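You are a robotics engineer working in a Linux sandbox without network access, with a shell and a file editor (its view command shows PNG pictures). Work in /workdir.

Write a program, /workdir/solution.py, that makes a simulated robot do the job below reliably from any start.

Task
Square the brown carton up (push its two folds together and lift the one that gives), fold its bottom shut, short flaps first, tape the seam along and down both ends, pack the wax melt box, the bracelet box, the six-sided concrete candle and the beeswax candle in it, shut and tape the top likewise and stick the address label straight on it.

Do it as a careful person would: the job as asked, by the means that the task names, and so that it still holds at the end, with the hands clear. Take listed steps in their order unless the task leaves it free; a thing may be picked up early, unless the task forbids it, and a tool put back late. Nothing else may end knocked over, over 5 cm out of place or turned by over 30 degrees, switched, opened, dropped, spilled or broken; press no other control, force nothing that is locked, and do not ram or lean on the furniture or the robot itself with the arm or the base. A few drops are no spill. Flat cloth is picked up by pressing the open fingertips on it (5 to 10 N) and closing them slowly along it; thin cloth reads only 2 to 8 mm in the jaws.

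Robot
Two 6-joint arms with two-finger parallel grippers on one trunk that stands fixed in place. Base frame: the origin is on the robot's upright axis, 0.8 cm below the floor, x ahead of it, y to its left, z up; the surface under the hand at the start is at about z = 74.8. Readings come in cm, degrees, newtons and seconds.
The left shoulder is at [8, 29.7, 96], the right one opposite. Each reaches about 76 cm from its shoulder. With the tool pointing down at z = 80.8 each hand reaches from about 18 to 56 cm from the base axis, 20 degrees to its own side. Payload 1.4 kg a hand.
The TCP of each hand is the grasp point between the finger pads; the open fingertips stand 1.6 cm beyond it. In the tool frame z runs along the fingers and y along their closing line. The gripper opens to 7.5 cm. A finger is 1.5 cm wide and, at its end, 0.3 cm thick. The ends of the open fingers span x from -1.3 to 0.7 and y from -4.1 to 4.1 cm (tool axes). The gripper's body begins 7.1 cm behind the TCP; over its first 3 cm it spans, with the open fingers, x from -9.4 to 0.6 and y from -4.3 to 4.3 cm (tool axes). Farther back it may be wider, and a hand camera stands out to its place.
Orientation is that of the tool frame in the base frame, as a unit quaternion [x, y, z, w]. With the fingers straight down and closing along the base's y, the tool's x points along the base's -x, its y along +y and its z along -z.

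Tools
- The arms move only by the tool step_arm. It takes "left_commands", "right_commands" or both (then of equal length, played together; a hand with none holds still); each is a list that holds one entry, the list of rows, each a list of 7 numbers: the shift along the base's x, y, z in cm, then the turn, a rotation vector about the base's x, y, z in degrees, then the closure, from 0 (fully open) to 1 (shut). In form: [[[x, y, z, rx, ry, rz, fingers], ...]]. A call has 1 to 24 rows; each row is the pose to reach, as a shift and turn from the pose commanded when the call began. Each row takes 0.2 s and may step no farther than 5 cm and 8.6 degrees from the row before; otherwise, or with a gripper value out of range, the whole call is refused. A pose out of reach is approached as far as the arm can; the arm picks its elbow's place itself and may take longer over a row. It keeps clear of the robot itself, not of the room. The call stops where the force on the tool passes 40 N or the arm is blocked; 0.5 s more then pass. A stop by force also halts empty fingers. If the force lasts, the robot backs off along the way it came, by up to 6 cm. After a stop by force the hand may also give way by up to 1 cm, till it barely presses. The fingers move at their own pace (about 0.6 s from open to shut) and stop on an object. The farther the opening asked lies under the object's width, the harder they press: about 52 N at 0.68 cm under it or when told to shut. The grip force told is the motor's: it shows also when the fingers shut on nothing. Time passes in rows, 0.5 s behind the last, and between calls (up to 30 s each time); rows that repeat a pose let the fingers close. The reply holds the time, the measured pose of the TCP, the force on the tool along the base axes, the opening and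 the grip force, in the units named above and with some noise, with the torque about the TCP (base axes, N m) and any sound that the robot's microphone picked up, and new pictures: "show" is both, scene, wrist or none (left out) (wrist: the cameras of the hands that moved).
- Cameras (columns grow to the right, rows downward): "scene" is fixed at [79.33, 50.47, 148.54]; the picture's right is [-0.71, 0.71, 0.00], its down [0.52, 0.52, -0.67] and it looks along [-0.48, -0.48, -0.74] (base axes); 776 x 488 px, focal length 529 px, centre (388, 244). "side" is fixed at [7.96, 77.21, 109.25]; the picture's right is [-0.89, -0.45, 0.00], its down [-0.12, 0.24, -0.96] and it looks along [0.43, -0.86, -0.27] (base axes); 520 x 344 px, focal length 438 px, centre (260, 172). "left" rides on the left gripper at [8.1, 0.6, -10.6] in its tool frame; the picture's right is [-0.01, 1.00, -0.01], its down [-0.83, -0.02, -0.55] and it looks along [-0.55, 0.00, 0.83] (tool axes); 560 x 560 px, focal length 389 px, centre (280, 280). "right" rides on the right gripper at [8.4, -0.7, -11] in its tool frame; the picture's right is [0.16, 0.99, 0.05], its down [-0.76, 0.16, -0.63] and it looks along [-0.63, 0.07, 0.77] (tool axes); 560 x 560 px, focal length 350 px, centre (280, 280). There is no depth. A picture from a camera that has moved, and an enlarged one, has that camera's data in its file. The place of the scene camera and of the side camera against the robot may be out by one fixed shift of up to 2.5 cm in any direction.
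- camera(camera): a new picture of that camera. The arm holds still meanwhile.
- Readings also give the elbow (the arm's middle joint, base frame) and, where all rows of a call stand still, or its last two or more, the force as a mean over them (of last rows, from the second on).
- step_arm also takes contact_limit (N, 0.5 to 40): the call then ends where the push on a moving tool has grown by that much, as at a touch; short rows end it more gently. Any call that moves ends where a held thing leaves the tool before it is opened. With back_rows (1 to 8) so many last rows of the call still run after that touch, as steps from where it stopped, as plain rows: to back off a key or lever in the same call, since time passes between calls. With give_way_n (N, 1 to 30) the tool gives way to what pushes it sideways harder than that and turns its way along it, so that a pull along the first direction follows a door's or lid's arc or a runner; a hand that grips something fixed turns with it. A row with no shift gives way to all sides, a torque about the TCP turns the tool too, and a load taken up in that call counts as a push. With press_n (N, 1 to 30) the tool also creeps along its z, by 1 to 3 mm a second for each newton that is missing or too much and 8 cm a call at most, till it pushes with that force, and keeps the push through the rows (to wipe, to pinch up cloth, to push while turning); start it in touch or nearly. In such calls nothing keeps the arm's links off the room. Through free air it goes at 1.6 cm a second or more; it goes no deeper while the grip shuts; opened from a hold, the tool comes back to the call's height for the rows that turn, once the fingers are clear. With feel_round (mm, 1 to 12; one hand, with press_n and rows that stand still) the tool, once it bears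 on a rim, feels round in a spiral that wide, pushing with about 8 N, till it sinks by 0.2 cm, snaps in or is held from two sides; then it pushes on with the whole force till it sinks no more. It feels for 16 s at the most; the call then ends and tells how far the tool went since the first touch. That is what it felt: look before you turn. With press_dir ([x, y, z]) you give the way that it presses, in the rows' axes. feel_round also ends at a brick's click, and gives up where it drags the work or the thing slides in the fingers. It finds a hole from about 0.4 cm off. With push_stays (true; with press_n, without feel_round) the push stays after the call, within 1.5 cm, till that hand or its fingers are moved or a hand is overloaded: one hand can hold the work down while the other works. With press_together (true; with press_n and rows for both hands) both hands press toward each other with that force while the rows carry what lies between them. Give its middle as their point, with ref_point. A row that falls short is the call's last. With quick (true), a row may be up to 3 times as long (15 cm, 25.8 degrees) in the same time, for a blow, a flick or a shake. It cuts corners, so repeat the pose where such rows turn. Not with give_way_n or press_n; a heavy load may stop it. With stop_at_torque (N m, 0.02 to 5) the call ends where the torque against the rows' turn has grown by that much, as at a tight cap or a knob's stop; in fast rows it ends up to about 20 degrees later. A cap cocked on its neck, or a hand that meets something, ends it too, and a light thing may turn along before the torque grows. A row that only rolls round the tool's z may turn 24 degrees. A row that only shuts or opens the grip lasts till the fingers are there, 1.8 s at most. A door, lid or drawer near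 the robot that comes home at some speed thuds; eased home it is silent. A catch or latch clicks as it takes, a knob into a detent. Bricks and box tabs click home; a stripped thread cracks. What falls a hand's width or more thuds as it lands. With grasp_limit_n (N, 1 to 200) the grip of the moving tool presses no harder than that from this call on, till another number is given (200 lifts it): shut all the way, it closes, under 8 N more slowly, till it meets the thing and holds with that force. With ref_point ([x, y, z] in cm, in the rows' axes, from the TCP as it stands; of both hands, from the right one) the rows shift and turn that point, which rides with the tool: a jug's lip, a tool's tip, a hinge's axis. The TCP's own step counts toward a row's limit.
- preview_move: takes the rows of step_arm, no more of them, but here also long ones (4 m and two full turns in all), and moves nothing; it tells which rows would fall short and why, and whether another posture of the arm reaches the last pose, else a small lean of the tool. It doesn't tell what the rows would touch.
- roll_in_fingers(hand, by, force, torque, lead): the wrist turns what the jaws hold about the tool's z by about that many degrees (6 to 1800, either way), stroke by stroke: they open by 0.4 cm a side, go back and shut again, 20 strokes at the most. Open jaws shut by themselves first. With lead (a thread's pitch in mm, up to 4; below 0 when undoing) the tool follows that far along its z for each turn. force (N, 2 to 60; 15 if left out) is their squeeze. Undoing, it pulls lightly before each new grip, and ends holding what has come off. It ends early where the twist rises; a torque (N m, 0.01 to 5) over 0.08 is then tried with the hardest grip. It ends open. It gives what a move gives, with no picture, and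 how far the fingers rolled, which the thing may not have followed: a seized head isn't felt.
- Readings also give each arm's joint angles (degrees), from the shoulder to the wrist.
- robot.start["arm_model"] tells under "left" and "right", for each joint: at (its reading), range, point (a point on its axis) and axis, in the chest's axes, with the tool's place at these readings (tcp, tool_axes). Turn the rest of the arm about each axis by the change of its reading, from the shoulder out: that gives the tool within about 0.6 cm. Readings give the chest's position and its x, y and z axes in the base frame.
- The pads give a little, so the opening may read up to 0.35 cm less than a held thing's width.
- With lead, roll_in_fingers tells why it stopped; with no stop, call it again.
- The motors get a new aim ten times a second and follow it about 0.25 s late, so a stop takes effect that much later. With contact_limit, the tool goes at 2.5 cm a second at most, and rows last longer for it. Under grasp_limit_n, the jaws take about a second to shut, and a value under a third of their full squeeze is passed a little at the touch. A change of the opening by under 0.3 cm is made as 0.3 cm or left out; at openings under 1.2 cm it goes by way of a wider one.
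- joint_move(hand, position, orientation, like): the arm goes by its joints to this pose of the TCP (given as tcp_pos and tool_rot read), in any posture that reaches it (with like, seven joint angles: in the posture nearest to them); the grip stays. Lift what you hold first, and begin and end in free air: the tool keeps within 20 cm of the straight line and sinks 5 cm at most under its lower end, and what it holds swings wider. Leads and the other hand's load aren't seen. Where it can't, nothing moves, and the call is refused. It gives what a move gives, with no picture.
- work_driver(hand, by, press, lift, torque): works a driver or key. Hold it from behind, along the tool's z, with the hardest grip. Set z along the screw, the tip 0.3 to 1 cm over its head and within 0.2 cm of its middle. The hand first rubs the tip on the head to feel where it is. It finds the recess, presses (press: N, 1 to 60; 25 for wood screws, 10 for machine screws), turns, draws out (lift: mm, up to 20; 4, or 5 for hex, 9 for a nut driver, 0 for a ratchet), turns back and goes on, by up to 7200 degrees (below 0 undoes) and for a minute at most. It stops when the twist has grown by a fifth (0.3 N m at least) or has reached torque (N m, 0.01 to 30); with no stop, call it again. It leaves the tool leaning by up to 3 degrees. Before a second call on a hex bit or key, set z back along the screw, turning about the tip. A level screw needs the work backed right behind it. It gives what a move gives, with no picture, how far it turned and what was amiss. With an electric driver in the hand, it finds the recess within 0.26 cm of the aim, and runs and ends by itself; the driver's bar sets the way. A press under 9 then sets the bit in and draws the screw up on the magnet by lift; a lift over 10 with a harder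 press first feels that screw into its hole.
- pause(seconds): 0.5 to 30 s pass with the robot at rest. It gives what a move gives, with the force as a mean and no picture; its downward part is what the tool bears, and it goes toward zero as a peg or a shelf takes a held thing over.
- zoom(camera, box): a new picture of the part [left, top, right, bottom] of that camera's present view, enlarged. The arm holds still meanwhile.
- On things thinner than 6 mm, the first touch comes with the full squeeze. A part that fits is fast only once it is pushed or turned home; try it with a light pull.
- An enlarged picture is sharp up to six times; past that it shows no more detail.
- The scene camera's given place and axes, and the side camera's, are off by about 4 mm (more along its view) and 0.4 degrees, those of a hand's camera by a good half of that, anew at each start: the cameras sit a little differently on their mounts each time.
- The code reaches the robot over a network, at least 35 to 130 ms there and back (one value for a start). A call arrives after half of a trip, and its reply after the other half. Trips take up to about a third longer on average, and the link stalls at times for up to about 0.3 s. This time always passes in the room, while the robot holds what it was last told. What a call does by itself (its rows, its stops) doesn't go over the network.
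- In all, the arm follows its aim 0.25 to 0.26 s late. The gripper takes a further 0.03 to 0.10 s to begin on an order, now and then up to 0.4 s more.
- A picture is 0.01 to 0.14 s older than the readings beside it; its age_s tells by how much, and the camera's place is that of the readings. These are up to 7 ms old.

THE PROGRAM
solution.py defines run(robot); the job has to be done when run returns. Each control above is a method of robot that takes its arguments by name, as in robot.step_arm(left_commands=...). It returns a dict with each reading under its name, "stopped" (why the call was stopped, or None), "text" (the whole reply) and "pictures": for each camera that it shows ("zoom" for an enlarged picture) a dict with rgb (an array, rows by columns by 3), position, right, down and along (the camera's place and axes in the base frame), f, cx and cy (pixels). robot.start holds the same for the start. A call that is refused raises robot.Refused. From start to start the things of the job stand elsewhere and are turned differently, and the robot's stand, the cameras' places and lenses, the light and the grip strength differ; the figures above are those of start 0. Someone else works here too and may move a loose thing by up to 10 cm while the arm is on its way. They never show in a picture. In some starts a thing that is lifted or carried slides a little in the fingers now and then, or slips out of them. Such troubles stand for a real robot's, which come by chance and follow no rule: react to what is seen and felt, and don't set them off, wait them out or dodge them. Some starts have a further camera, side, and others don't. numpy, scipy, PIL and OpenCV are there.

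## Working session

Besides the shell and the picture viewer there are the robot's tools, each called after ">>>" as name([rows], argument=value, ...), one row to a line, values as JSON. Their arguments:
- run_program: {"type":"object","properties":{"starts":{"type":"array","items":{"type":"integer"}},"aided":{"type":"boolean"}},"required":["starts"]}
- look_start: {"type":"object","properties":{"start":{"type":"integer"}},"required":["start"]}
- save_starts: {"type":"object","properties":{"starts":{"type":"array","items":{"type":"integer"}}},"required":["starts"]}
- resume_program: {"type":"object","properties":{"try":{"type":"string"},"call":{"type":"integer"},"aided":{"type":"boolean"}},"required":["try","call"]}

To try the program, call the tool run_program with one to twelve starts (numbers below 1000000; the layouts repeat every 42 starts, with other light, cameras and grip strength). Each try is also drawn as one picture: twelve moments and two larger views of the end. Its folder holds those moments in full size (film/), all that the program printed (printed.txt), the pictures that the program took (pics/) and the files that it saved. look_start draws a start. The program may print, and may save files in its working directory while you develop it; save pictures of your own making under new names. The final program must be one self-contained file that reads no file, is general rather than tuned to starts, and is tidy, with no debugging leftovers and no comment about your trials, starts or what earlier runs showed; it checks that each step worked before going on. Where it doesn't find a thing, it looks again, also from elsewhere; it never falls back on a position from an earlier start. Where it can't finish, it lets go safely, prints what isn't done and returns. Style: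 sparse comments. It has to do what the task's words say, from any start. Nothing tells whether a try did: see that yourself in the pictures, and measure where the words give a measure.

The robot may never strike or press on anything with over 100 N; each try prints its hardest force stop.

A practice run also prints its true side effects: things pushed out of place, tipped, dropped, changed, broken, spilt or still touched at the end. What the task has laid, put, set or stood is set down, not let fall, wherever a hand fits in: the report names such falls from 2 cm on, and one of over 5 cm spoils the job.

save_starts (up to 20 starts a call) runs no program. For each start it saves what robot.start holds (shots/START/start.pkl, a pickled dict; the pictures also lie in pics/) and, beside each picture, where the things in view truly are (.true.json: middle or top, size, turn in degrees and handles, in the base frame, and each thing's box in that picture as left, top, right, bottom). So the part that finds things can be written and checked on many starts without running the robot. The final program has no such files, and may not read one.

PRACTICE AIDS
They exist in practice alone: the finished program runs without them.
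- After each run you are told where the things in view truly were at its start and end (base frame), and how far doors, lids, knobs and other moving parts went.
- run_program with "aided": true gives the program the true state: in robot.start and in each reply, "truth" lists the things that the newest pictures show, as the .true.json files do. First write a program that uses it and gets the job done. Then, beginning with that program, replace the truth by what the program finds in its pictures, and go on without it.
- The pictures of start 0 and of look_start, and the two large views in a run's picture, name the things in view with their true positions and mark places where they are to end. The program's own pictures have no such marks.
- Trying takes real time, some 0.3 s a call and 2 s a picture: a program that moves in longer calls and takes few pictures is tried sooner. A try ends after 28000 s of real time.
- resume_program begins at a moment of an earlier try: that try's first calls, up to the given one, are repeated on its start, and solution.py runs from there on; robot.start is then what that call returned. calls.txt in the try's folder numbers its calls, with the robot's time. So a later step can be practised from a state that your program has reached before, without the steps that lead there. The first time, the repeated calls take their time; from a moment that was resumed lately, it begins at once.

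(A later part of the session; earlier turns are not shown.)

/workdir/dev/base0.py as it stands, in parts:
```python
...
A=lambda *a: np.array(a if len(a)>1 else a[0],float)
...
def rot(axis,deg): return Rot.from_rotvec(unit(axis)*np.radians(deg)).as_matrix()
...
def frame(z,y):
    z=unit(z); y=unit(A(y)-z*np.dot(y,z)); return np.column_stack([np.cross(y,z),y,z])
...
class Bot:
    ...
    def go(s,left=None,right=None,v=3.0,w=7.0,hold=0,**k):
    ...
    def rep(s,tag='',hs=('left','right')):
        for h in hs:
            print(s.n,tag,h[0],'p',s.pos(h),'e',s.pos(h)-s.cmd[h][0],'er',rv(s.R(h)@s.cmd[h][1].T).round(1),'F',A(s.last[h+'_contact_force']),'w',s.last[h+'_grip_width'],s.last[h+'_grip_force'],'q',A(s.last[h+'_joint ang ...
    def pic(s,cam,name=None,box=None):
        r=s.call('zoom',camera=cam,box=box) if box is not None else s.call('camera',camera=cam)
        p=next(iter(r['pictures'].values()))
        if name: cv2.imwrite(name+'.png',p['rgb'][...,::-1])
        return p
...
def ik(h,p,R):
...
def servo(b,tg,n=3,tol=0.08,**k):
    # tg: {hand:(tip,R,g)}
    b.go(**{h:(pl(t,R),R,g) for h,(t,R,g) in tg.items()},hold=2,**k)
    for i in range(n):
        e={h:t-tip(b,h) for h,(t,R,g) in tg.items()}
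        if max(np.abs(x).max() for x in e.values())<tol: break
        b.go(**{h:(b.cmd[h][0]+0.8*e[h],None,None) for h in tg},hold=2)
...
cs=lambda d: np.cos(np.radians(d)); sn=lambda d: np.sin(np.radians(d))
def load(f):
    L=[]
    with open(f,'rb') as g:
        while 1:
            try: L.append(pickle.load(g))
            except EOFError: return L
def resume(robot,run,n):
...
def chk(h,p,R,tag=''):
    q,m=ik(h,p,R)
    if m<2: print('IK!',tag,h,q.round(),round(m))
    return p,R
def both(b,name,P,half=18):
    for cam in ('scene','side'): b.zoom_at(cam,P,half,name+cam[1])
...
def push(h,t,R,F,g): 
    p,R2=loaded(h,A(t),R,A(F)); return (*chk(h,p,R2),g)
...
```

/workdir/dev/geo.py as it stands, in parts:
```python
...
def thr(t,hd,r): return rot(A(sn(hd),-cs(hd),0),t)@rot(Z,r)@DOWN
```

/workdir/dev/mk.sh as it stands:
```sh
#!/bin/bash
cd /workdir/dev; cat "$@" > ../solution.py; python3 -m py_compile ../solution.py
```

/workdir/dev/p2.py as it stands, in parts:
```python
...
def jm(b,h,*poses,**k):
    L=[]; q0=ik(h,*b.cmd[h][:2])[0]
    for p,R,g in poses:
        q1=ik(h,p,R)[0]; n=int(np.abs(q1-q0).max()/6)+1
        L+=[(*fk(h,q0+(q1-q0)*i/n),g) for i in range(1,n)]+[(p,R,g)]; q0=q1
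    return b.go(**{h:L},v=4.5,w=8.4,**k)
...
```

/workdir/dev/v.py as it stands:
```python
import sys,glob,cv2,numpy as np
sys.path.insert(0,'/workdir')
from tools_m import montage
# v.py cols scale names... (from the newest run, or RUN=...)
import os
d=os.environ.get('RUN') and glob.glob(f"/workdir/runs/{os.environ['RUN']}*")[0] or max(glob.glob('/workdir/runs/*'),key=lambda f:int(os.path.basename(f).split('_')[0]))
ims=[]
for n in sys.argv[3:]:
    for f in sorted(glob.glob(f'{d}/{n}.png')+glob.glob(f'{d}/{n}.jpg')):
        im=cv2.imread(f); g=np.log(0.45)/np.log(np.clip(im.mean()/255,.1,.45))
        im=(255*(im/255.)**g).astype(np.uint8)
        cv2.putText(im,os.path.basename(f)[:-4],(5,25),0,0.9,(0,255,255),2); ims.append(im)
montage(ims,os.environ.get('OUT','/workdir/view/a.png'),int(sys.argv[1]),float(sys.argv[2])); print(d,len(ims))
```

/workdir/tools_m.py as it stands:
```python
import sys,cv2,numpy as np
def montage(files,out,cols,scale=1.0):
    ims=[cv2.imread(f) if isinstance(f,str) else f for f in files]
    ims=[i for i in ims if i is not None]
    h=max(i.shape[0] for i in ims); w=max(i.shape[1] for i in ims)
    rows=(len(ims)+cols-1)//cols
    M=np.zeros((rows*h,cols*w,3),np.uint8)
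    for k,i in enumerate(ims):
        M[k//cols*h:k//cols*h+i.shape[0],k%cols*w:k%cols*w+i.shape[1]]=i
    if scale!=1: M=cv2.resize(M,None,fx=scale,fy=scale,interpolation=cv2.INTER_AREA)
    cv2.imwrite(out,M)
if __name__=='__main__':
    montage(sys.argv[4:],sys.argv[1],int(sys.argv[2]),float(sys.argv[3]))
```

View /workdir/view/a.png

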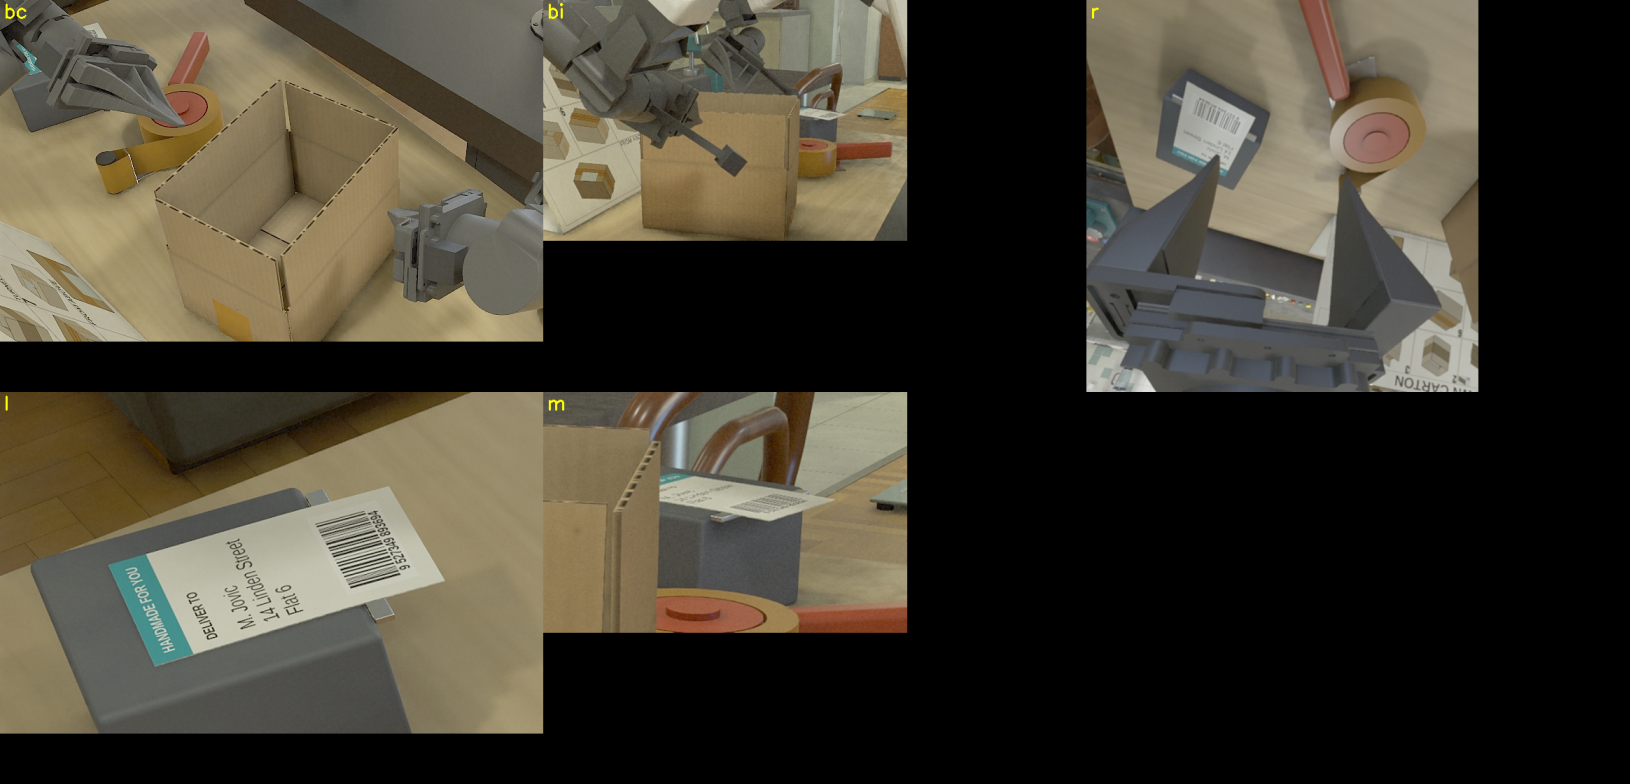

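```bash
cd /workdir && cat > dev/t7.py <<'E'
exec(open('dev/base0.py').read()); exec(open('dev/geo.py').read())
import glob
def truth(s):
    T={}
    for f in glob.glob(f'shots/{s}/pics/*.true.json'):
        for t in json.load(open(f))['things']: T[t['name']]=t
    return T
if __name__=='__main__':
  for s in range(20):
    T=truth(s); L=T.get('address label'); G=T.get('red tape gun')
    if not L: print(s,'none'); continue
    d=A(cs(L['yaw']+90),sn(L['yaw']+90),0); p=A(L['centre'])-d*5.2
    o=[]
    for lean in range(0,80,10):
        z=d*cs(lean)-Z*sn(lean)
        o.append([round(min(ik('right',p-k*d,frame(z,sg*(Z+d)))[1] for k in (0,3))) for sg in (1,-1)])
    print(s,L['centre'],L['yaw']+90,'gun',G and (G['centre'][:2],G['yaw']),[max(x) for x in o],''.join('+-'[int(np.argmax(x))] for x in o))
E
python3 dev/t7.py; python3 dev/t4.py | cut -c1-250
```

```text
0 [43.3, -48.4, 82.3] -15.0 gun None [-54, -34, -14, -12, -7, 1, 9, 19] ++++++++
1 [39.1, -45.5, 81.0] -9.0 gun None [-64, -40, -18, -18, -13, -7, 1, 9] ++++++++
2 [51.1, -45.8, 81.6] 17.0 gun None [-14, 17, 23, 27, 32, 37, 44, 50] ++++++++
3 [72.1, -48.9, 82.4] -5.0 gun None [9, 24, 32, 35, 38, 27, 17, -34] ++++++--
4 [58.9, -39.5, 80.9] -6.0 gun ([39.9, -28.6], -52.0) [-28, -11, 9, 11, 17, 25, 35, 35] ++++++++
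5 [57.2, -42.5, 82.1] 5.0 gun None [-20, 0, 15, 18, 24, 32, 42, 52] ++++++++
6 [63.5, -34.0, 82.2] -15.0 gun ([55.9, -17.5], 45.0) [-14, 3, 21, 25, 31, 40, 42, 43] --------
7 [30.6, -59.2, 81.0] -32.0 gun None [-57, -32, -14, -13, -9, -2, 5, 14] ++++++++
8 [56.5, -45.3, 82.3] -17.0 gun None [-30, -13, 4, 7, 13, 21, 31, 31] -+++++--
9 [59.9, -46.1, 82.2] 41.0 gun ([50.5, -25.9], 37.0) [2, 7, 16, 24, 18, 8, -17, -31] -+++++++
10 [43.9, -46.9, 80.7] -3.0 gun None [-45, -20, -5, -4, 1, 7, 15, 23] ++++++++
11 [34.9, -45.6, 82.4] -11.0 gun ([43.1, -25.4], -23.0) [-72, -40, -24, -22, -18, -11, -4, 3] ++++++++
12 [51.3, -36.8, 81.5] -6.0 gun ([45.5, -20.4], 5.0) [-50, -32, -9, -8, -3, 5, 14, 25] ++++++++
13 [49.2, -47.0, 81.6] 1.0 gun None [-30, -7, 5, 8, 13, 20, 28, 37] ++++++++
14 [41.3, -48.3, 82.1] -2.0 gun None [-42, -11, -5, -2, 2, 8, 15, 23] ++++++++
15 [58.4, -37.7, 81.5] 11.0 gun None [-19, 1, 17, 20, 25, 33, 43, 53] ++++++++
16 [68.3, -40.2, 81.9] -8.0 gun None [-7, 8, 26, 29, 30, 30, 31, 25] +++++++-
17 [52.0, -44.2, 81.3] -12.0 gun None [-41, -24, -3, -1, 4, 12, 21, 32] ++++++++
18 [38.5, -47.2, 81.2] 6.0 gun None [-39, 0, 1, 3, 6, 10, 15, 21] ++++++++
19 [39.3, -56.9, 81.4] 36.0 gun None [-38, -12, -9, 7, 17, 22, 26, 27] --++++++
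0  42,2/-105    -            43,-48/-105  27,27/-126   52,29/141    39,32/159    33,37/-90    [ 79.  50. 149.] True
1  39,12/-92    -            39,-46/-99   46,38/-168   60,24/-57    31,34/-82    36,46/-26    [112.  16. 148.] True
2  48,7/-91     -            51,-46/-73   51,46/-172   61,31/-45    49,27/179    39,22/14     [ 24.  62. 167.] True
3  48,-1/-71    -            72,-49/-95   70,30/-103   57,25/-77    45,21/20     41,44/4      [ 12. -71. 200.] True
4  33,-1/-21    40,-29/-52   59,-40/-96   56,17/-142   41,40/81     36,27/175    44,21/-52    [ 10. 100. 164.] True
5  37,11/-70    -            57,-42/-85   58,47/171    39,36/9      36,50/-63    29,30/-63    [  7.  84. 142.] True
6  53,18/-100   56,-18/45    64,-34/-105  60,49/-142   45,55/-43    55,35/-73    36,42/-71    [ 25.  71. 168.] True
7  -            -            31,-59/-122  49,15/-158   59,25/-169   41,36/102    34,12/71     [ -2.  47. 163.] True
8  48,12/-90    -            56,-45/-107  50,43/-143   42,31/163    54,30/91     27,34/109    [ 13. -70. 154.] True
9  43,7/-70     50,-26/37    60,-46/-49   63,2/-70     54,33/1      37,28/-33    49,48/-72    [ 72.  62. 163.] True
10 34,4/-70     -            44,-47/-93   46,32/41     59,37/144    26,27/138    35,21/-16    [ 85. -62. 152.] True
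11 44,5/-80     43,-25/-23   35,-46/-101  51,43/25     40,34/-14    49,29/143    64,22/83     [104. -13. 163.] True
12 50,18/-124   46,-20/5     51,-37/-96   55,45/-83    68,42/-145   68,34/65     48,52/-32    [ 26. -54. 158.] True
13 47,10/-91    -            49,-47/-89   46,40/21     64,24/-104   46,27/147    56,34/-70    [ 22.  66. 162.] True
14 35,5/-86     -            41,-48/-92   58,13/-3     46,28/102    31,30/82     39,43/68     [106. -15. 154.] True
15 51,15/-73    -            58,-38/-79   34,36/-94    52,38/137    66,20/-38    47,49/78     [ 20.  56. 173.] True
16 41,4/-76     -            68,-40/-98   61,28/59     50,22/44     65,11/-177   50,37/85     [ 15. -66. 152.] True
17 -            -            52,-44/-102  61,31/-59    61,42/-92    44,32/10     34,29/-95    [ 16. -60. 163.] True
18 42,4/-73     -            38,-47/-84   60,20/93     57,38/-157   33,21/20     45,27/145    [  6. -70. 154.] True
19 44,4/-123    -            39,-57/-54   28,17/-85    53,20/68     33,28/-147   50,39/-52    [101.   1. 167.] True
rim 18.2 beta 20
0: [-37, -27, -23, -19] [-19, -24, -18, -17] [1, -16, -11, -14] 
15: [-41, -20, -22, -12] [-47, -9, -13, -5] [-59, -16, -3, -1] 
30: [-69, -39, -5, -5] [-71, -51, -34, -32] [-107, -98, -84, -79] 
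45: [-76, -66, -66, -76] [-92, -97, -113, -126] [-140, -144, -159, -176] 
60: [-81, -83, -112, -151] [-116, -129, -156, -194] [-164, -175, -201, -239] 
75: [-86, -107, -144, -193] [-133, -153, -187, -234] [-181, -199, -231, -275] 
rim 18.2 beta 43
0: [-44, -15, -19, -23] [-5, -16, -12, -18] [-6, -14, -7, -14] 
15: [-37, -5, -16, -8] [-26, -4, -13, -4] [-14, 0, -7, 1] 
30: [-38, -28, -4, -8] [-36, -19, 3, -9] [-55, -35, -34, -54] 
45: [-50, -36, -16, -26] [-58, -47, -49, -67] [-101, -91, -93, -110] 
60: [-63, -49, -61, -85] [-91, -92, -104, -128] [-136, -137, -149, -171] 
75: [-78, -82, -106, -141] [-116, -126, -149, -182] [-161, -170, -192, -224] 
rim 11 beta 20
0: [-14, -43, -30, -19] [-4, -35, -23, -17] [0, -24, -15, -14] 
15: [-24, -7, -31, -16] [-23, 2, -20, -9] [-36, 7, -9, -1] 
30: [-43, -22, 4, -11] [-59, -39, 5, -1] [-91, -78, -61, -61] 
45: [-68, -59, -43, -52] [-76, -81, -94, -106] [-126, -130, -144, -159] 
60: [-74, -70, -97, -136] [-100, -115, -144, -182] [-149, -163, -190, -228] 
75: [-78, -90, -131, -182] [-115, -138, -175, -224] [-164, -185, -220, -266] 
rim 11 beta 43
0: [-26, -31, -24, -23] [-20, -33, -22, -18] [-20, -28, -17, -14] 
15: [-18, -21, -32, -18] [-9, -19, -27, -13] [2, -12, -18, -6] 
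30: [-22, -10, -18, -19] [-20, -2, -8, -10] [-22, 1, 2, -22] 
45: [-31, -20, 0, 1] [-40, -21, -11, -35] [-71, -59, -61, -80] 
60: [-52, -40, -27, -53] [-61, -61, -73, -98] [-108, -108, -120, -143] 
75: [-70, -55, -76, -112] [-88, -98, -121, -155] [-135, -144, -166, -199] 
```

```bash
cd /workdir && cat > dev/t8.py <<'E'
exec(open('dev/t7.py').read().split("if __name__")[0])
H=range(-105,106,15); print(list(H))
for lean in (8,15):
  print('lean',lean)
  for s in range(20):
    T=truth(s); L=T.get('address label')
    d=A(cs(L['yaw']+90),sn(L['yaw']+90),0); p=A(L['centre'])-d*4.7
    o=[]
    for hd in H:
        e=rot(Z,hd)@d; z=e*cs(lean)-Z*sn(lean); pp=p-np.cross(Z,d)*2.8*np.sign(hd)
        o.append([round(min(ik('right',pp-k*e,frame(z,sg*Z))[1] for k in (0,3))) for sg in (1,-1)])
    print('%2d'%s,' '.join('%4d%s'%(max(x),'+-'[int(np.argmax(x))]) for x in o))
  for bh in (15,30):
    d=A(cs(bh),sn(bh),0); p=A(48,-2,86.5)-d*4.7-3*np.cross(Z,d); o=[]
    for hd in H:
        e=rot(Z,hd)@d; z=e*cs(lean)-Z*sn(lean); pp=p-np.cross(Z,d)*2.8*np.sign(hd)
        o.append([round(min(ik('right',pp-k*e,frame(z,sg*Z))[1] for k in (0,3))) for sg in (1,-1)])
    print('bx',' '.join('%4d%s'%(max(x),'+-'[int(np.argmax(x))]) for x in o))
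E
python3 dev/t8.py
```

```text
[-105, -90, -75, -60, -45, -30, -15, 0, 15, 30, 45, 60, 75, 90, 105]
lean 8
 0  -28+  -10+    4-    5-   -3-  -26-  -46-  -37+   -8+    9+    3+   -5-  -25-  -44-  -61-
 1  -13+    3+    3-    4-  -22-  -51-  -75-  -45+   -7+    3+    5+   -7-  -22-  -36-  -59-
 2    3-    7-    6-  -13-  -27-  -28+  -14+   11+    5+  -24+  -41-  -61- -107- -146- -178-
 3 -197+ -128+  -23+    9-   33-   27-   18-   22+   32+   17+   -2-  -76- -182- -239- -287-
 4  -92+  -50+  -40+    6-   19-    4-   -9-  -14+   -1+   15+   11+    3+  -45-  -77- -125-
 5  -51+  -26-    6-   19-    2-  -11-  -17+   -3+   18+   10+    3+  -47-  -77- -125- -167-
 6 -185+ -138+  -84+  -44+    7-   20-   15-    0-   -4+    5+   20+   13+    3+  -42-  -96-
 7  -13+   -2+    3-    6-  -22-  -50-  -68+  -37+   -2+    3+    1+  -11-  -27-  -44-  -60-
 8  -99+  -54+  -21+    3-   14-   10-   -5-  -16+   -5+    9+   14+    3+  -20-  -54-  -97-
 9   19-   11-   -1-   -8+   -1+   12+   18+    5+  -51- -121- -174- -219- -258- -288- -309-
10  -13+   -1-    3-    0-  -24-  -45-  -51+  -25+    6+    3+   -8+  -20-  -40-  -59-  -77-
11   -8+    5+    5-   -2-  -26-  -63- -166+  -48+   -4+    3+   -1+   -6-  -18-  -30-  -41-
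12  -58+  -31+  -12+    3-   12-   -6-  -24-  -35+  -17+    3+    7+    3+  -16-  -41-  -59-
13  -19+    3-    6-    5-  -15-  -30-  -32+  -12+   15+    4+  -17+  -33-  -57-  -85- -124-
14   -6+    4-    4-   -8-  -34-  -56-  -50+  -17+    8+    3+   -5-  -24-  -42-  -61-  -72-
15  -50+  -22-    7-   19-    1-  -12-  -17+   -3+   18+    9+    3+  -47-  -83- -131- -173-
16 -187+ -133+  -54+    7-   20-   25-   13-    6+   15+   28+   18+   -2+  -76- -145- -198-
17  -57+  -32+  -15-    4-   14-   -6-  -21-  -26+   -9+   10+    7+    3+  -26-  -56-  -79-
18   -1-    3-   -2-  -32-  -61-  -71+  -45+   -6+    3+   -5+  -14-  -29-  -48-  -60-  -71-
19  -18-  -36-  -39+  -23+   -2+    7+    3+  -16-  -55-  -78- -119- -154- -180- -198- -199+
bx -122+  -79+  -60+  -25+    3-   11-   16-   -4-  -16+   -6+    9+   14+    3+  -16-  -45-
bx  -72+  -59+  -21+    3-   12-   13-   -1-  -13+   -2+   13+   13+    3+  -20-  -59-  -70-
lean 15
 0  -18+  -10-   10-   11-    4-   -8-  -29-  -20+    2+   14+   10+    0+  -14-  -33-  -55-
 1   -3+    6-   10-    6-   -9-  -32-  -63-  -25+    0+   10+   11+   -6+  -12-  -27-  -44-
 2   10-   13-   17-    4-  -12-  -13+    2+   23+   12+    7+  -22-  -49-  -96- -136- -168-
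 3 -184+ -106+  -38+    4-   36-   34-   28-   31+   38+   15+  -18-  -65- -165- -227- -278-
 4  -80+  -39+  -23-   12-   22-   20-    5-   -1+   14+   28+   15+   10+  -24-  -63- -114-
 5  -27+    4-   12-   23-   18-    3-   -3+   12+   27+   15+   10+  -23-  -64- -115- -157-
 6 -174+ -126+  -69+  -55+   12-   23-   30-   14-    9+   19+   31+   18+   10+  -32-  -83-
 7   -3+    9-   10-    6-   -8-  -32-  -56+  -18+    4+   10+   11+   -6-  -17-  -33-  -55-
 8  -88+  -44+  -35+   10-   18-   26-   10-   -2+   10+   25+   18+   10+  -36-  -44-  -86-
 9   23-   27-   12-    5+   13+   28+   22+   12+  -46- -107- -163- -209- -248- -279- -300-
10   -7+   11-   10-    8-   -5-  -29-  -37+   -6+   14+   10+   11+   -7-  -28-  -53-  -66-
11    0+    7-   11-   -1-  -16-  -41-  -89-  -23+   -4+   10+   13+    0-  -11-  -22-  -33-
12  -51+  -18+   -1-   10-   16-    8-   -7-  -20+    0+   14+   13+   10+  -18-  -28-  -52-
13  -14+   10-   12-   15-    2-  -15-  -17+    6+   20+   11+    7+  -17-  -50-  -74- -113-
14   -5-   10-   11-   -1-  -13-  -40-  -33+   -5+   13+   10+   -1+  -13-  -32-  -55-  -62-
15  -25+    8-   12-   23-   17-    2-   -3+   12+   27+   14+   10+  -24-  -70- -120- -163-
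16 -176+ -118+  -56+    6-   23-   39-   26-   18+   28+   36+   21+  -26+  -53- -131- -187-
17  -49+  -16+    9-   11-   20-   11-   -6-  -12+    7+   22+   13+   10+  -16-  -48-  -68-
18   13-   10-    0-  -13-  -45-  -58+  -24+    0+   10+   12+   -4-  -20-  -36-  -55-  -60-
19    0-  -20-  -24+   -6+    8+   13+   10+  -20-  -46-  -66- -109- -144- -170- -188- -189+
bx -114+  -70+  -51+  -27+   10-   16-   21-    4-   -5+    2+   13+   18+   10+  -14+  -31-
bx  -64+  -43+  -29-   10-   17-   19-    7-   -3+    6+   18+   17+   10+  -28+  -41-  -61-
```

```bash
cd /workdir && cat > dev/e18.py <<'E'
def run(robot):
    b=resume(robot,'046',129); b.zt=74.8
    b.rep('start')
    L=A(43.3,-48.4,82.3); d=A(cs(-15),sn(-15),0); n=np.cross(Z,d)
    def pose(L,d,back,g,lean=12,dz=0):
        n=np.cross(Z,d); e=rot(Z,35)@d; z=e*cs(lean)-Z*sn(lean)
        return (*chk('right',L-d*5.6-n*2.6-back*e+dz*Z,frame(z,Z)),g)
    def lab(tag,P):
        both(b,tag,P,13); t=b.truth['address label']; print(b.n,tag,t['centre'],t['yaw'],t['tilt'],t['foot_top_z']); b.rep(tag,['right'])
    jm(b,'right',pose(L,d,3,.75,30,12),pose(L,d,3.5,.75,14,2))
    p,R,g=pose(L,d,3.5,.75); servo(b,{'right':(p+1.6*R[:,2],R,g)}); lab('a',L-4*d)
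    p,R,g=pose(L,d,0,.75); servo(b,{'right':(p+1.6*R[:,2],R,g)},v=1); lab('b',L-4*d); b.pic('right','r1')
    b.go(right=(None,None,1),grasp_limit_n=20); lab('c',L-4*d)
    b.go(right=pose(L,d,1,1,dz=2),v=.5,hold=2); lab('d',L-4*d)
    b.go(right=pose(L,d,3,1,dz=8),v=1,hold=2); lab('e',L-4*d+5*Z); b.pic('right','r2')
E
dev/mk.sh base0.py geo.py p1.py p2.py p3.py e18.py
```

```text
(no output)
```

>>> resume_program(try="046_start0", call=129, aided=true)

```text
start 0: the program ran to its end; ended at 405 s after 24 calls; force stops 0; side effects: parcel label is still touched; picture: runs/051_start0/film.png
truly, at the start (base frame, cm): brown carton middle [42.5, 2.2, 75.0], turned -105.0 degrees; wax melt box middle [27.2, 27.2, 76.1], turned -126.0 degrees; brown carton inside top [37.9, 3.4, 82.6], turned -105.0 degrees; bracelet box middle [52.2, 29.0, 76.2], turned 141.0 degrees; six-sided concrete candle middle [38.9, 31.5, 77.0], turned 159.0 degrees; beeswax candle middle [33.1, 36.9, 78.6], turned -90.0 degrees; address label middle [43.3, -48.4, 82.3], turned -105.0 degrees; brown carton back bottom flap middle [29.7, -9.9, 75.9], turned to 0.0 degrees (shut 90.0, open 0.0); brown carton right bottom flap middle [29.3, -12.9, 75.2], turned to -0.0 degrees (shut 90.0, open 0.0); brown carton back wall middle [38.6, -12.3, 75.9], turned to 178.0 degrees (shut 90.0, open 0.0); brown carton front bottom flap middle [33.7, 4.5, 75.0], turned to 0.0 degrees (shut 90.0, open 0.0); brown carton left bottom flap middle [34.8, 7.4, 75.6], turned to 0.0 degrees (shut 90.0, open 0.0); brown carton left wall middle [43.3, 5.1, 75.6], turned to 2.0 degrees (shut 90.0, open 0.0); brown carton back top flap middle [47.4, -14.7, 75.9], turned to 0.0 degrees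 (shut 90.0, open 0.0); brown carton front top flap middle [51.3, -0.2, 75.0], turned to 0.0 degrees (shut 90.0, open 0.0); brown carton left top flap middle [51.7, 2.8, 75.6], turned to 0.0 degrees (shut 90.0, open 0.0)
truly, at the end (base frame, cm): brown carton middle [40.2, 5.8, 87.7], turned -148.0 degrees; wax melt box middle [27.2, 27.2, 76.1], turned -126.0 degrees; brown carton inside top [44.3, -0.7, 92.4], turned -148.0 degrees; bracelet box middle [52.8, 29.5, 76.2], turned 143.0 degrees; six-sided concrete candle middle [38.9, 31.5, 77.0], turned 159.0 degrees; beeswax candle middle [33.1, 36.9, 78.6], turned -90.0 degrees; address label middle [39.8, -49.4, 87.1], turned -105.0 degrees; label feeder middle [45.8, -49.1, 78.5], turned -105.0 degrees; brown carton front bottom flap middle [42.2, 2.5, 93.0], turned to 90.3 degrees (shut 90.0, open 0.0); brown carton right bottom flap middle [38.6, -4.2, 92.6], turned to 90.0 degrees (shut 90.0, open 0.0); brown carton left bottom flap middle [50.3, 2.9, 92.6], turned to 90.0 degrees (shut 90.0, open 0.0); brown carton front top flap middle [40.3, 5.7, 78.5], turned to 1.1 degrees (shut 90.0, open 0.0); red tape gun middle [40.4, -32.6, 77.7], turned 31.0 degrees; brown carton back bottom flap middle [46.6, -3.9, 93.0], turned to 90.1 degrees (shut 90.0, open 0.0); brown carton right wall middle [35.4, -6.3, 87.7], turned to 91.2 degrees (shut 90.0, open 0.0); brown carton left wall middle [53.5, 5.0, 87.7], turned to 91.2 degrees (shut 90.0, open 0.0)
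truly, parts that move: brown carton back bottom flap turns from 90 (shut) to 0 (open) degrees: 0 at the start, 0 to 90.1 on the way, 90.1 at the end; brown carton right bottom flap turns from 90 (shut) to 0 (open) degrees: -0 at the start, -0 to 90 on the way, 90 at the end; brown carton back wall turns from 90 (shut) to 0 (open) degrees: 178 at the start, 88.8 to 178 on the way, 88.8 at the end; brown carton front bottom flap turns from 90 (shut) to 0 (open) degrees: 0 at the start, 0 to 90.3 on the way, 90.3 at the end; brown carton left bottom flap turns from 90 (shut) to 0 (open) degrees: 0 at the start, 0 to 90 on the way, 90 at the end; brown carton left wall turns from 90 (shut) to 0 (open) degrees: 2 at the start, 2 to 91.2 on the way, 91.2 at the end; brown carton back top flap turns from 90 (shut) to 0 (open) degrees: 0 at the start, 0 to 1.6 on the way, 1.6 at the end; brown carton front top flap turns from 90 (shut) to 0 (open) degrees: 0 at the start, 0 to 1.1 on the way, 1.1 at the end
129 start l p [33.33 14.78 98.41] e [0.59 0.08 0.11] er [-0.5 -0.1 -0. ] F [ 3.7 -2.  -0.6] w 0.0 27.0 q [ 27.   4.  98.  64.  79. -30.]
129 start r p [29.16 -9.36 90.4 ] e [-0.09 -0.12 -0.3 ] er [0.2 1.1 0.3] F [ 1.9 -0.6 -3.6] w 7.49 0.0 q [ 42.  -9. 134.  21.  92.   4.]
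136 a [43.3, -48.4, 82.3] -105.0 0 [82.2, 82.4]
136 a r p [ 33.9  -50.73  82.35] e [-0.05 -0.15 -0.43] er [0.5 0.6 0.3] F [ 1.5 -2.5 -4. ] w 1.84 0.1 q [-65.  43. 124.  -7.  13.  21.]
142 b [43.3, -48.4, 82.3] -105.0 0 [82.2, 82.4]
142 b r p [ 37.23 -49.57  82.23] e [-0.22  0.12 -0.22] er [ 0.5 -0.6  1. ] F [-0.7  1.9  0.1] w 1.84 0.1 q [-59.  45. 128. -33.  15.  42.]
146 c [43.3, -48.4, 82.7] -105.0 0 [82.3, 83.2]
146 c r p [ 37.26 -49.53  83.09] e [-0.19  0.16  0.64] er [ 1.3 -2.2  1.9] F [ 0.3 -1.1  7.5] w 0.11 18.8 q [-59.  45. 128. -35.  13.  44.]
149 d [42.2, -48.5, 83.1] -105.0 9 [82.3, 83.9]
149 d r p [ 36.15 -49.7   84.03] e [-0.13  0.1  -0.27] er [ 1.2 -0.2  0.6] F [ 2.3 -1.2 -5.2] w 0.04 15.8 q [-61.  40. 129. -25.  14.  38.]
152 e [39.8, -49.4, 87.1] -105.0 27 [84.5, 89.7]
152 e r p [ 34.36 -50.48  89.87] e [-0.04  0.01 -0.43] er [0.8 0.6 0. ] F [ 2.1  0.7 -4.5] w 0.04 15.8 q [-64.  28. 126.   3.  13.  25.]
```

```bash
cd /workdir && python3 dev/v.py 4 0.55 '[a-e][ci]' 'r?'
```

```text
/workdir/runs/051_start0 12
```

View /workdir/view/a.png

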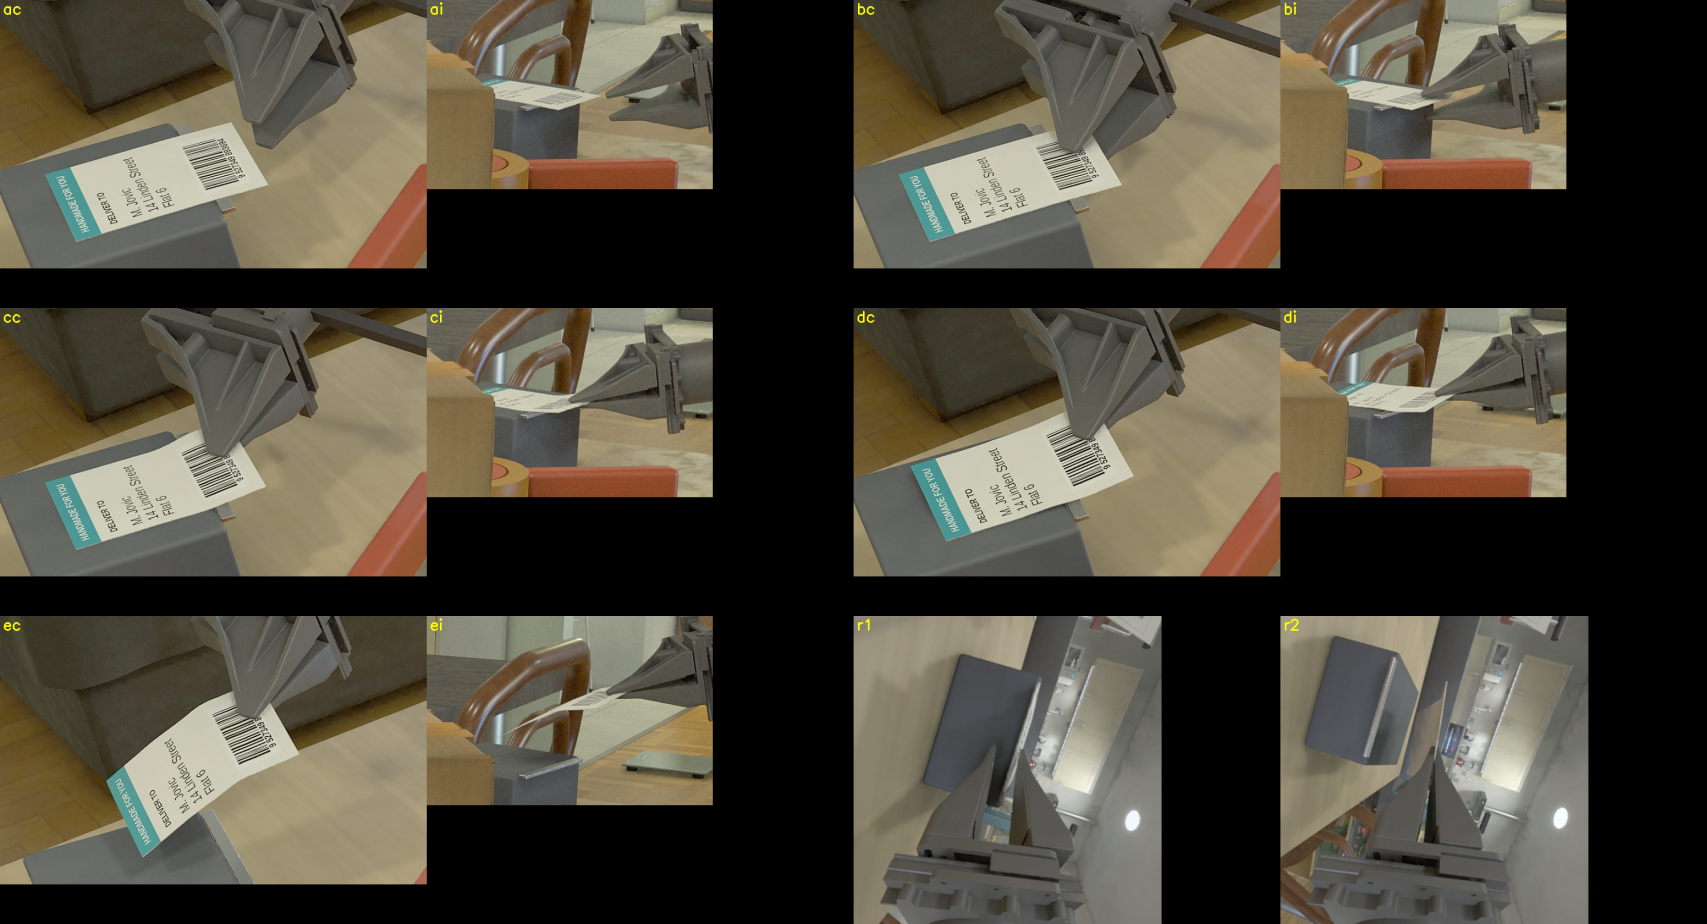

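```bash
cd /workdir && cat > dev/e19.py <<'E'
def run(robot):
    b=resume(robot,'051',152); b.zt=74.8
    d=A(cs(32),sn(32),0); n=np.cross(Z,d); L=A(44.3,-.7,93.2)-3*n
    def pose(back,g,lean=12,dz=0):
        e=rot(Z,35)@d; z=e*cs(12)-Z*sn(12); R=rot(n,lean-12)@rot(d,7)@frame(z,Z)
        return (*chk('right',L-d*5.6-n*2.0-back*d+dz*Z,R),g)
    def lab(tag,P=L):
        both(b,tag,P,13); t=b.truth['address label']; print(b.n,tag,(A(d,n,Z)@(t['centre']-L)).round(1),t['yaw']+90,t['tilt'],t['foot_top_z']); b.rep(tag,['right'])
    b.go(right=(b.cmd['right'][0]+Z*12,None,None))
    jm(b,'right',pose(-1,1,12,9),hold=2); lab('a')
    b.go(right=pose(-1,1,12,5),v=.6,hold=2); lab('b')
    b.go(right=pose(-.3,1,18,2.5),v=.6,hold=2); lab('c')
    b.go(right=pose(0,1,28,1.5),v=.6,hold=2); lab('d')
    b.go(right=pose(0,.85,28,2),v=.6,hold=3); lab('e')
    b.go(right=pose(3,.85,28,2.5),v=.6,hold=3); lab('f')
    b.go(right=pose(6,.85,28,6),v=1,hold=3); lab('g')
E
dev/mk.sh base0.py geo.py p1.py p2.py p3.py e19.py
```

```text
(no output)
```

>>> resume_program(try="051_start0", call=152, aided=true)

```text
start 0: the program ran to its end; ended at 425 s after 22 calls; force stops 0; side effects: parcel label is still touched; picture: runs/052_start0/film.png
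truly, at the start (base frame, cm): brown carton middle [42.5, 2.2, 75.0], turned -105.0 degrees; wax melt box middle [27.2, 27.2, 76.1], turned -126.0 degrees; brown carton inside top [37.9, 3.4, 82.6], turned -105.0 degrees; bracelet box middle [52.2, 29.0, 76.2], turned 141.0 degrees; six-sided concrete candle middle [38.9, 31.5, 77.0], turned 159.0 degrees; beeswax candle middle [33.1, 36.9, 78.6], turned -90.0 degrees; address label middle [43.3, -48.4, 82.3], turned -105.0 degrees; brown carton back bottom flap middle [29.7, -9.9, 75.9], turned to 0.0 degrees (shut 90.0, open 0.0); brown carton right bottom flap middle [29.3, -12.9, 75.2], turned to -0.0 degrees (shut 90.0, open 0.0); brown carton back wall middle [38.6, -12.3, 75.9], turned to 178.0 degrees (shut 90.0, open 0.0); brown carton front bottom flap middle [33.7, 4.5, 75.0], turned to 0.0 degrees (shut 90.0, open 0.0); brown carton left bottom flap middle [34.8, 7.4, 75.6], turned to 0.0 degrees (shut 90.0, open 0.0); brown carton left wall middle [43.3, 5.1, 75.6], turned to 2.0 degrees (shut 90.0, open 0.0); brown carton back top flap middle [47.4, -14.7, 75.9], turned to 0.0 degrees (shut 90.0, open 0.0); brown carton front top flap middle [51.3, -0.2, 75.0], turned to 0.0 degrees (shut 90.0, open 0.0); brown carton left top flap middle [51.7, 2.8, 75.6], turned to 0.0 degrees (shut 90.0, open 0.0)
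truly, at the end (base frame, cm): brown carton middle [37.9, 1.6, 87.7], turned -167.0 degrees; wax melt box middle [27.2, 27.2, 76.1], turned -126.0 degrees; brown carton inside top [39.6, -5.9, 92.4], turned -167.0 degrees; bracelet box middle [52.8, 29.5, 76.2], turned 143.0 degrees; six-sided concrete candle middle [38.9, 31.5, 77.0], turned 159.0 degrees; beeswax candle middle [33.1, 36.9, 78.6], turned -90.0 degrees; address label middle [41.0, -8.2, 95.6], turned -76.0 degrees; brown carton back bottom flap middle [40.8, -9.6, 93.0], turned to 90.1 degrees (shut 90.0, open 0.0); brown carton right bottom flap middle [33.1, -7.3, 92.6], turned to 90.0 degrees (shut 90.0, open 0.0); brown carton front bottom flap middle [38.7, -2.1, 93.0], turned to 90.3 degrees (shut 90.0, open 0.0); brown carton back wall middle [41.7, -13.3, 87.7], turned to 88.8 degrees (shut 90.0, open 0.0); brown carton left bottom flap middle [46.5, -4.3, 92.6], turned to 90.0 degrees (shut 90.0, open 0.0); brown carton right wall middle [29.4, -8.3, 87.7], turned to 91.2 degrees (shut 90.0, open 0.0); brown carton left wall middle [50.2, -3.4, 87.7], turned to 91.2 degrees (shut 90.0, open 0.0); brown carton right top flap middle [29.4, -8.2, 78.9], turned to 0.0 degrees (shut 90.0, open 0.0); brown carton front top flap middle [37.9, 1.5, 78.5], turned to 1.2 degrees (shut 90.0, open 0.0)
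truly, parts that move: brown carton back bottom flap turns from 90 (shut) to 0 (open) degrees: 0 at the start, 0 to 90.1 on the way, 90.1 at the end; brown carton right bottom flap turns from 90 (shut) to 0 (open) degrees: -0 at the start, -0 to 90 on the way, 90 at the end; brown carton back wall turns from 90 (shut) to 0 (open) degrees: 178 at the start, 88.8 to 178 on the way, 88.8 at the end; brown carton front bottom flap turns from 90 (shut) to 0 (open) degrees: 0 at the start, 0 to 90.3 on the way, 90.3 at the end; brown carton left bottom flap turns from 90 (shut) to 0 (open) degrees: 0 at the start, 0 to 90 on the way, 90 at the end; brown carton left wall turns from 90 (shut) to 0 (open) degrees: 2 at the start, 2 to 91.2 on the way, 91.2 at the end; brown carton back top flap turns from 90 (shut) to 0 (open) degrees: 0 at the start, 0 to 1.6 on the way, 1.2 at the end; brown carton front top flap turns from 90 (shut) to 0 (open) degrees: 0 at the start, 0 to 1.2 on the way, 1.2 at the end
156 a [0.3 0.2 6.1] 32.0 25 [97.1, 101.5]
156 a r p [ 42.47  -7.36 101.98] e [-0.58  0.02 -0.22] er [0.5 0.3 0.8] F [-1.9 -1.3  0.9] w 0.04 16.1 q [  9.  14. 129. -38.  31.  84.]
159 b [0.4 0.1 2.2] 32.0 25 [93.1, 97.6]
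159 b r p [42.74 -7.34 98.12] e [-0.31  0.04 -0.08] er [0.5 0.6 0.9] F [ 0.2 -1.2  3.7] w 0.04 16.3 q [  9.  21. 131. -47.  31.  84.]
162 c [0.1 0.3 1. ] 32.0 10 [93.2, 95.3]
162 c r p [42.23 -7.74 95.75] e [-0.22  0.01  0.05] er [1.1 0.3 0.8] F [-1.4  0.   0.5] w 0.04 16.0 q [  9.  22. 132. -40.  31.  80.]
165 d [-0.1  0.   1.3] 32.0 22 [93.2, 95.8]
165 d r p [42.27 -7.71 95.22] e [0.07 0.2  0.52] er [ 2.2 -1.1  0.6] F [ 1.5  1.3 -0.9] w 0.04 15.9 q [  9.  20. 127. -22.  33.  75.]
168 e [-0.1  0.1  0.7] 33.0 6 [93.1, 94.6]
168 e r p [42.28 -7.74 95.33] e [0.08 0.17 0.13] er [ 2.  -0.5  0.8] F [ 1.7  1.7 -2.7] w 1.12 0.1 q [  9.  20. 126. -20.  33.  74.]
171 f [-3.1 -0.8  0.6] 24.0 8 [93.1, 94.5]
171 f r p [39.83 -9.5  95.48] e [ 0.17 -0.   -0.22] er [ 0.4  0.4 -0.1] F [ 6.1  0.8 -2.2] w 1.13 0.1 q [  7.  14. 132. -16.  33.  71.]
174 g [-6.8 -1.6  2.5] 14.0 50 [93.1, 98.2]
174 g r p [ 37.27 -11.08  98.88] e [ 0.16  0.01 -0.32] er [ 0.1  0.5 -0.4] F [ 5.1  0.7 -2.4] w 1.15 0.1 q [  5.   3. 134.  -4.  32.  68.]
```

```bash
cd /workdir && python3 dev/v.py 4 0.55 '[a-g][ci]'
```

```text
/workdir/runs/052_start0 14
```

View /workdir/view/a.png

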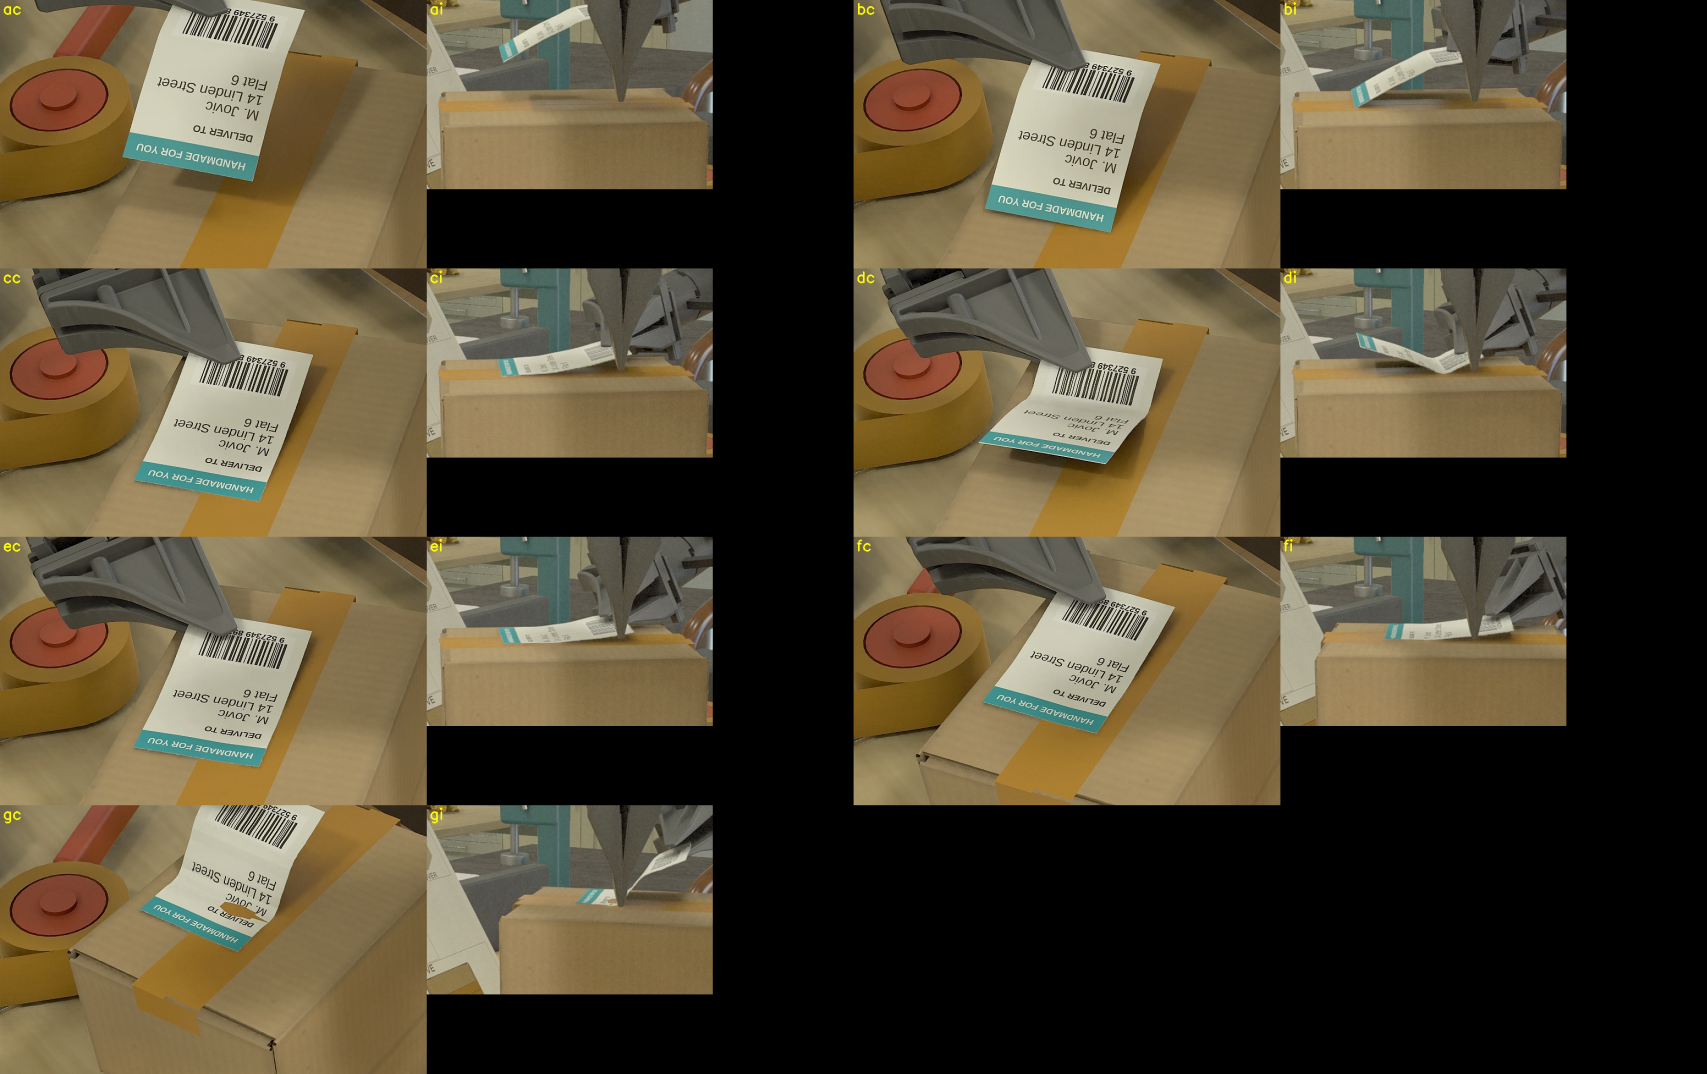

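```bash
cd /workdir && cat > dev/e19.py <<'E'
def run(robot):
    b=resume(robot,'052',162); b.zt=74.8
    d=A(cs(32),sn(32),0); n=np.cross(Z,d); L=A(44.3,-.7,93.2)-3*n
    def pose(back,g,lean=12,dz=0):
        e=rot(Z,35)@d; z=e*cs(12)-Z*sn(12); R=rot(n,lean-12)@rot(d,7)@frame(z,Z)
        return (*chk('right',L-d*5.6-n*2.0-back*d+dz*Z,R),g)
    def lab(tag,P=L):
        both(b,tag,P,13); t=b.truth['address label']; print(b.n,tag,(A(d,n,Z)@(t['centre']-L)).round(1),t['yaw']+90,t['tilt'],t['foot_top_z']); b.rep(tag)
    RL=thr(35,-38,-38)
    P=lambda s,z,F=0,t=0: push('left',L+s*d+z*Z+t*n,RL,-F*Z,1)
    jm(b,'left',P(3,5)); b.go(left=[P(3,1),P(3,0),P(3,0,8)],v=.7,hold=2); lab('a')
    b.go(left=[P(3,2),P(0,2),P(0,0),P(0,0,12)],right=[pose(-.3,.85,18,2.5)]*4,v=.7,hold=2); lab('b')
    b.go(right=pose(1.5,.85,18,2.2),v=.6,hold=3); lab('c')
    b.go(right=pose(4,.85,18,2.2),v=.6,hold=3); lab('d')
    b.go(right=pose(8,.85,28,4),v=1,hold=3); lab('e')
    b.go(left=[P(0,2),P(-4,2),P(-4,0),P(-4,0,10)],v=.7,hold=2)
    b.go(left=[P(-4,2),P(-4,6,0,10)],v=1.5,hold=2); lab('f')
E
dev/mk.sh base0.py geo.py p1.py p2.py p3.py e19.py
```

```text
(no output)
```

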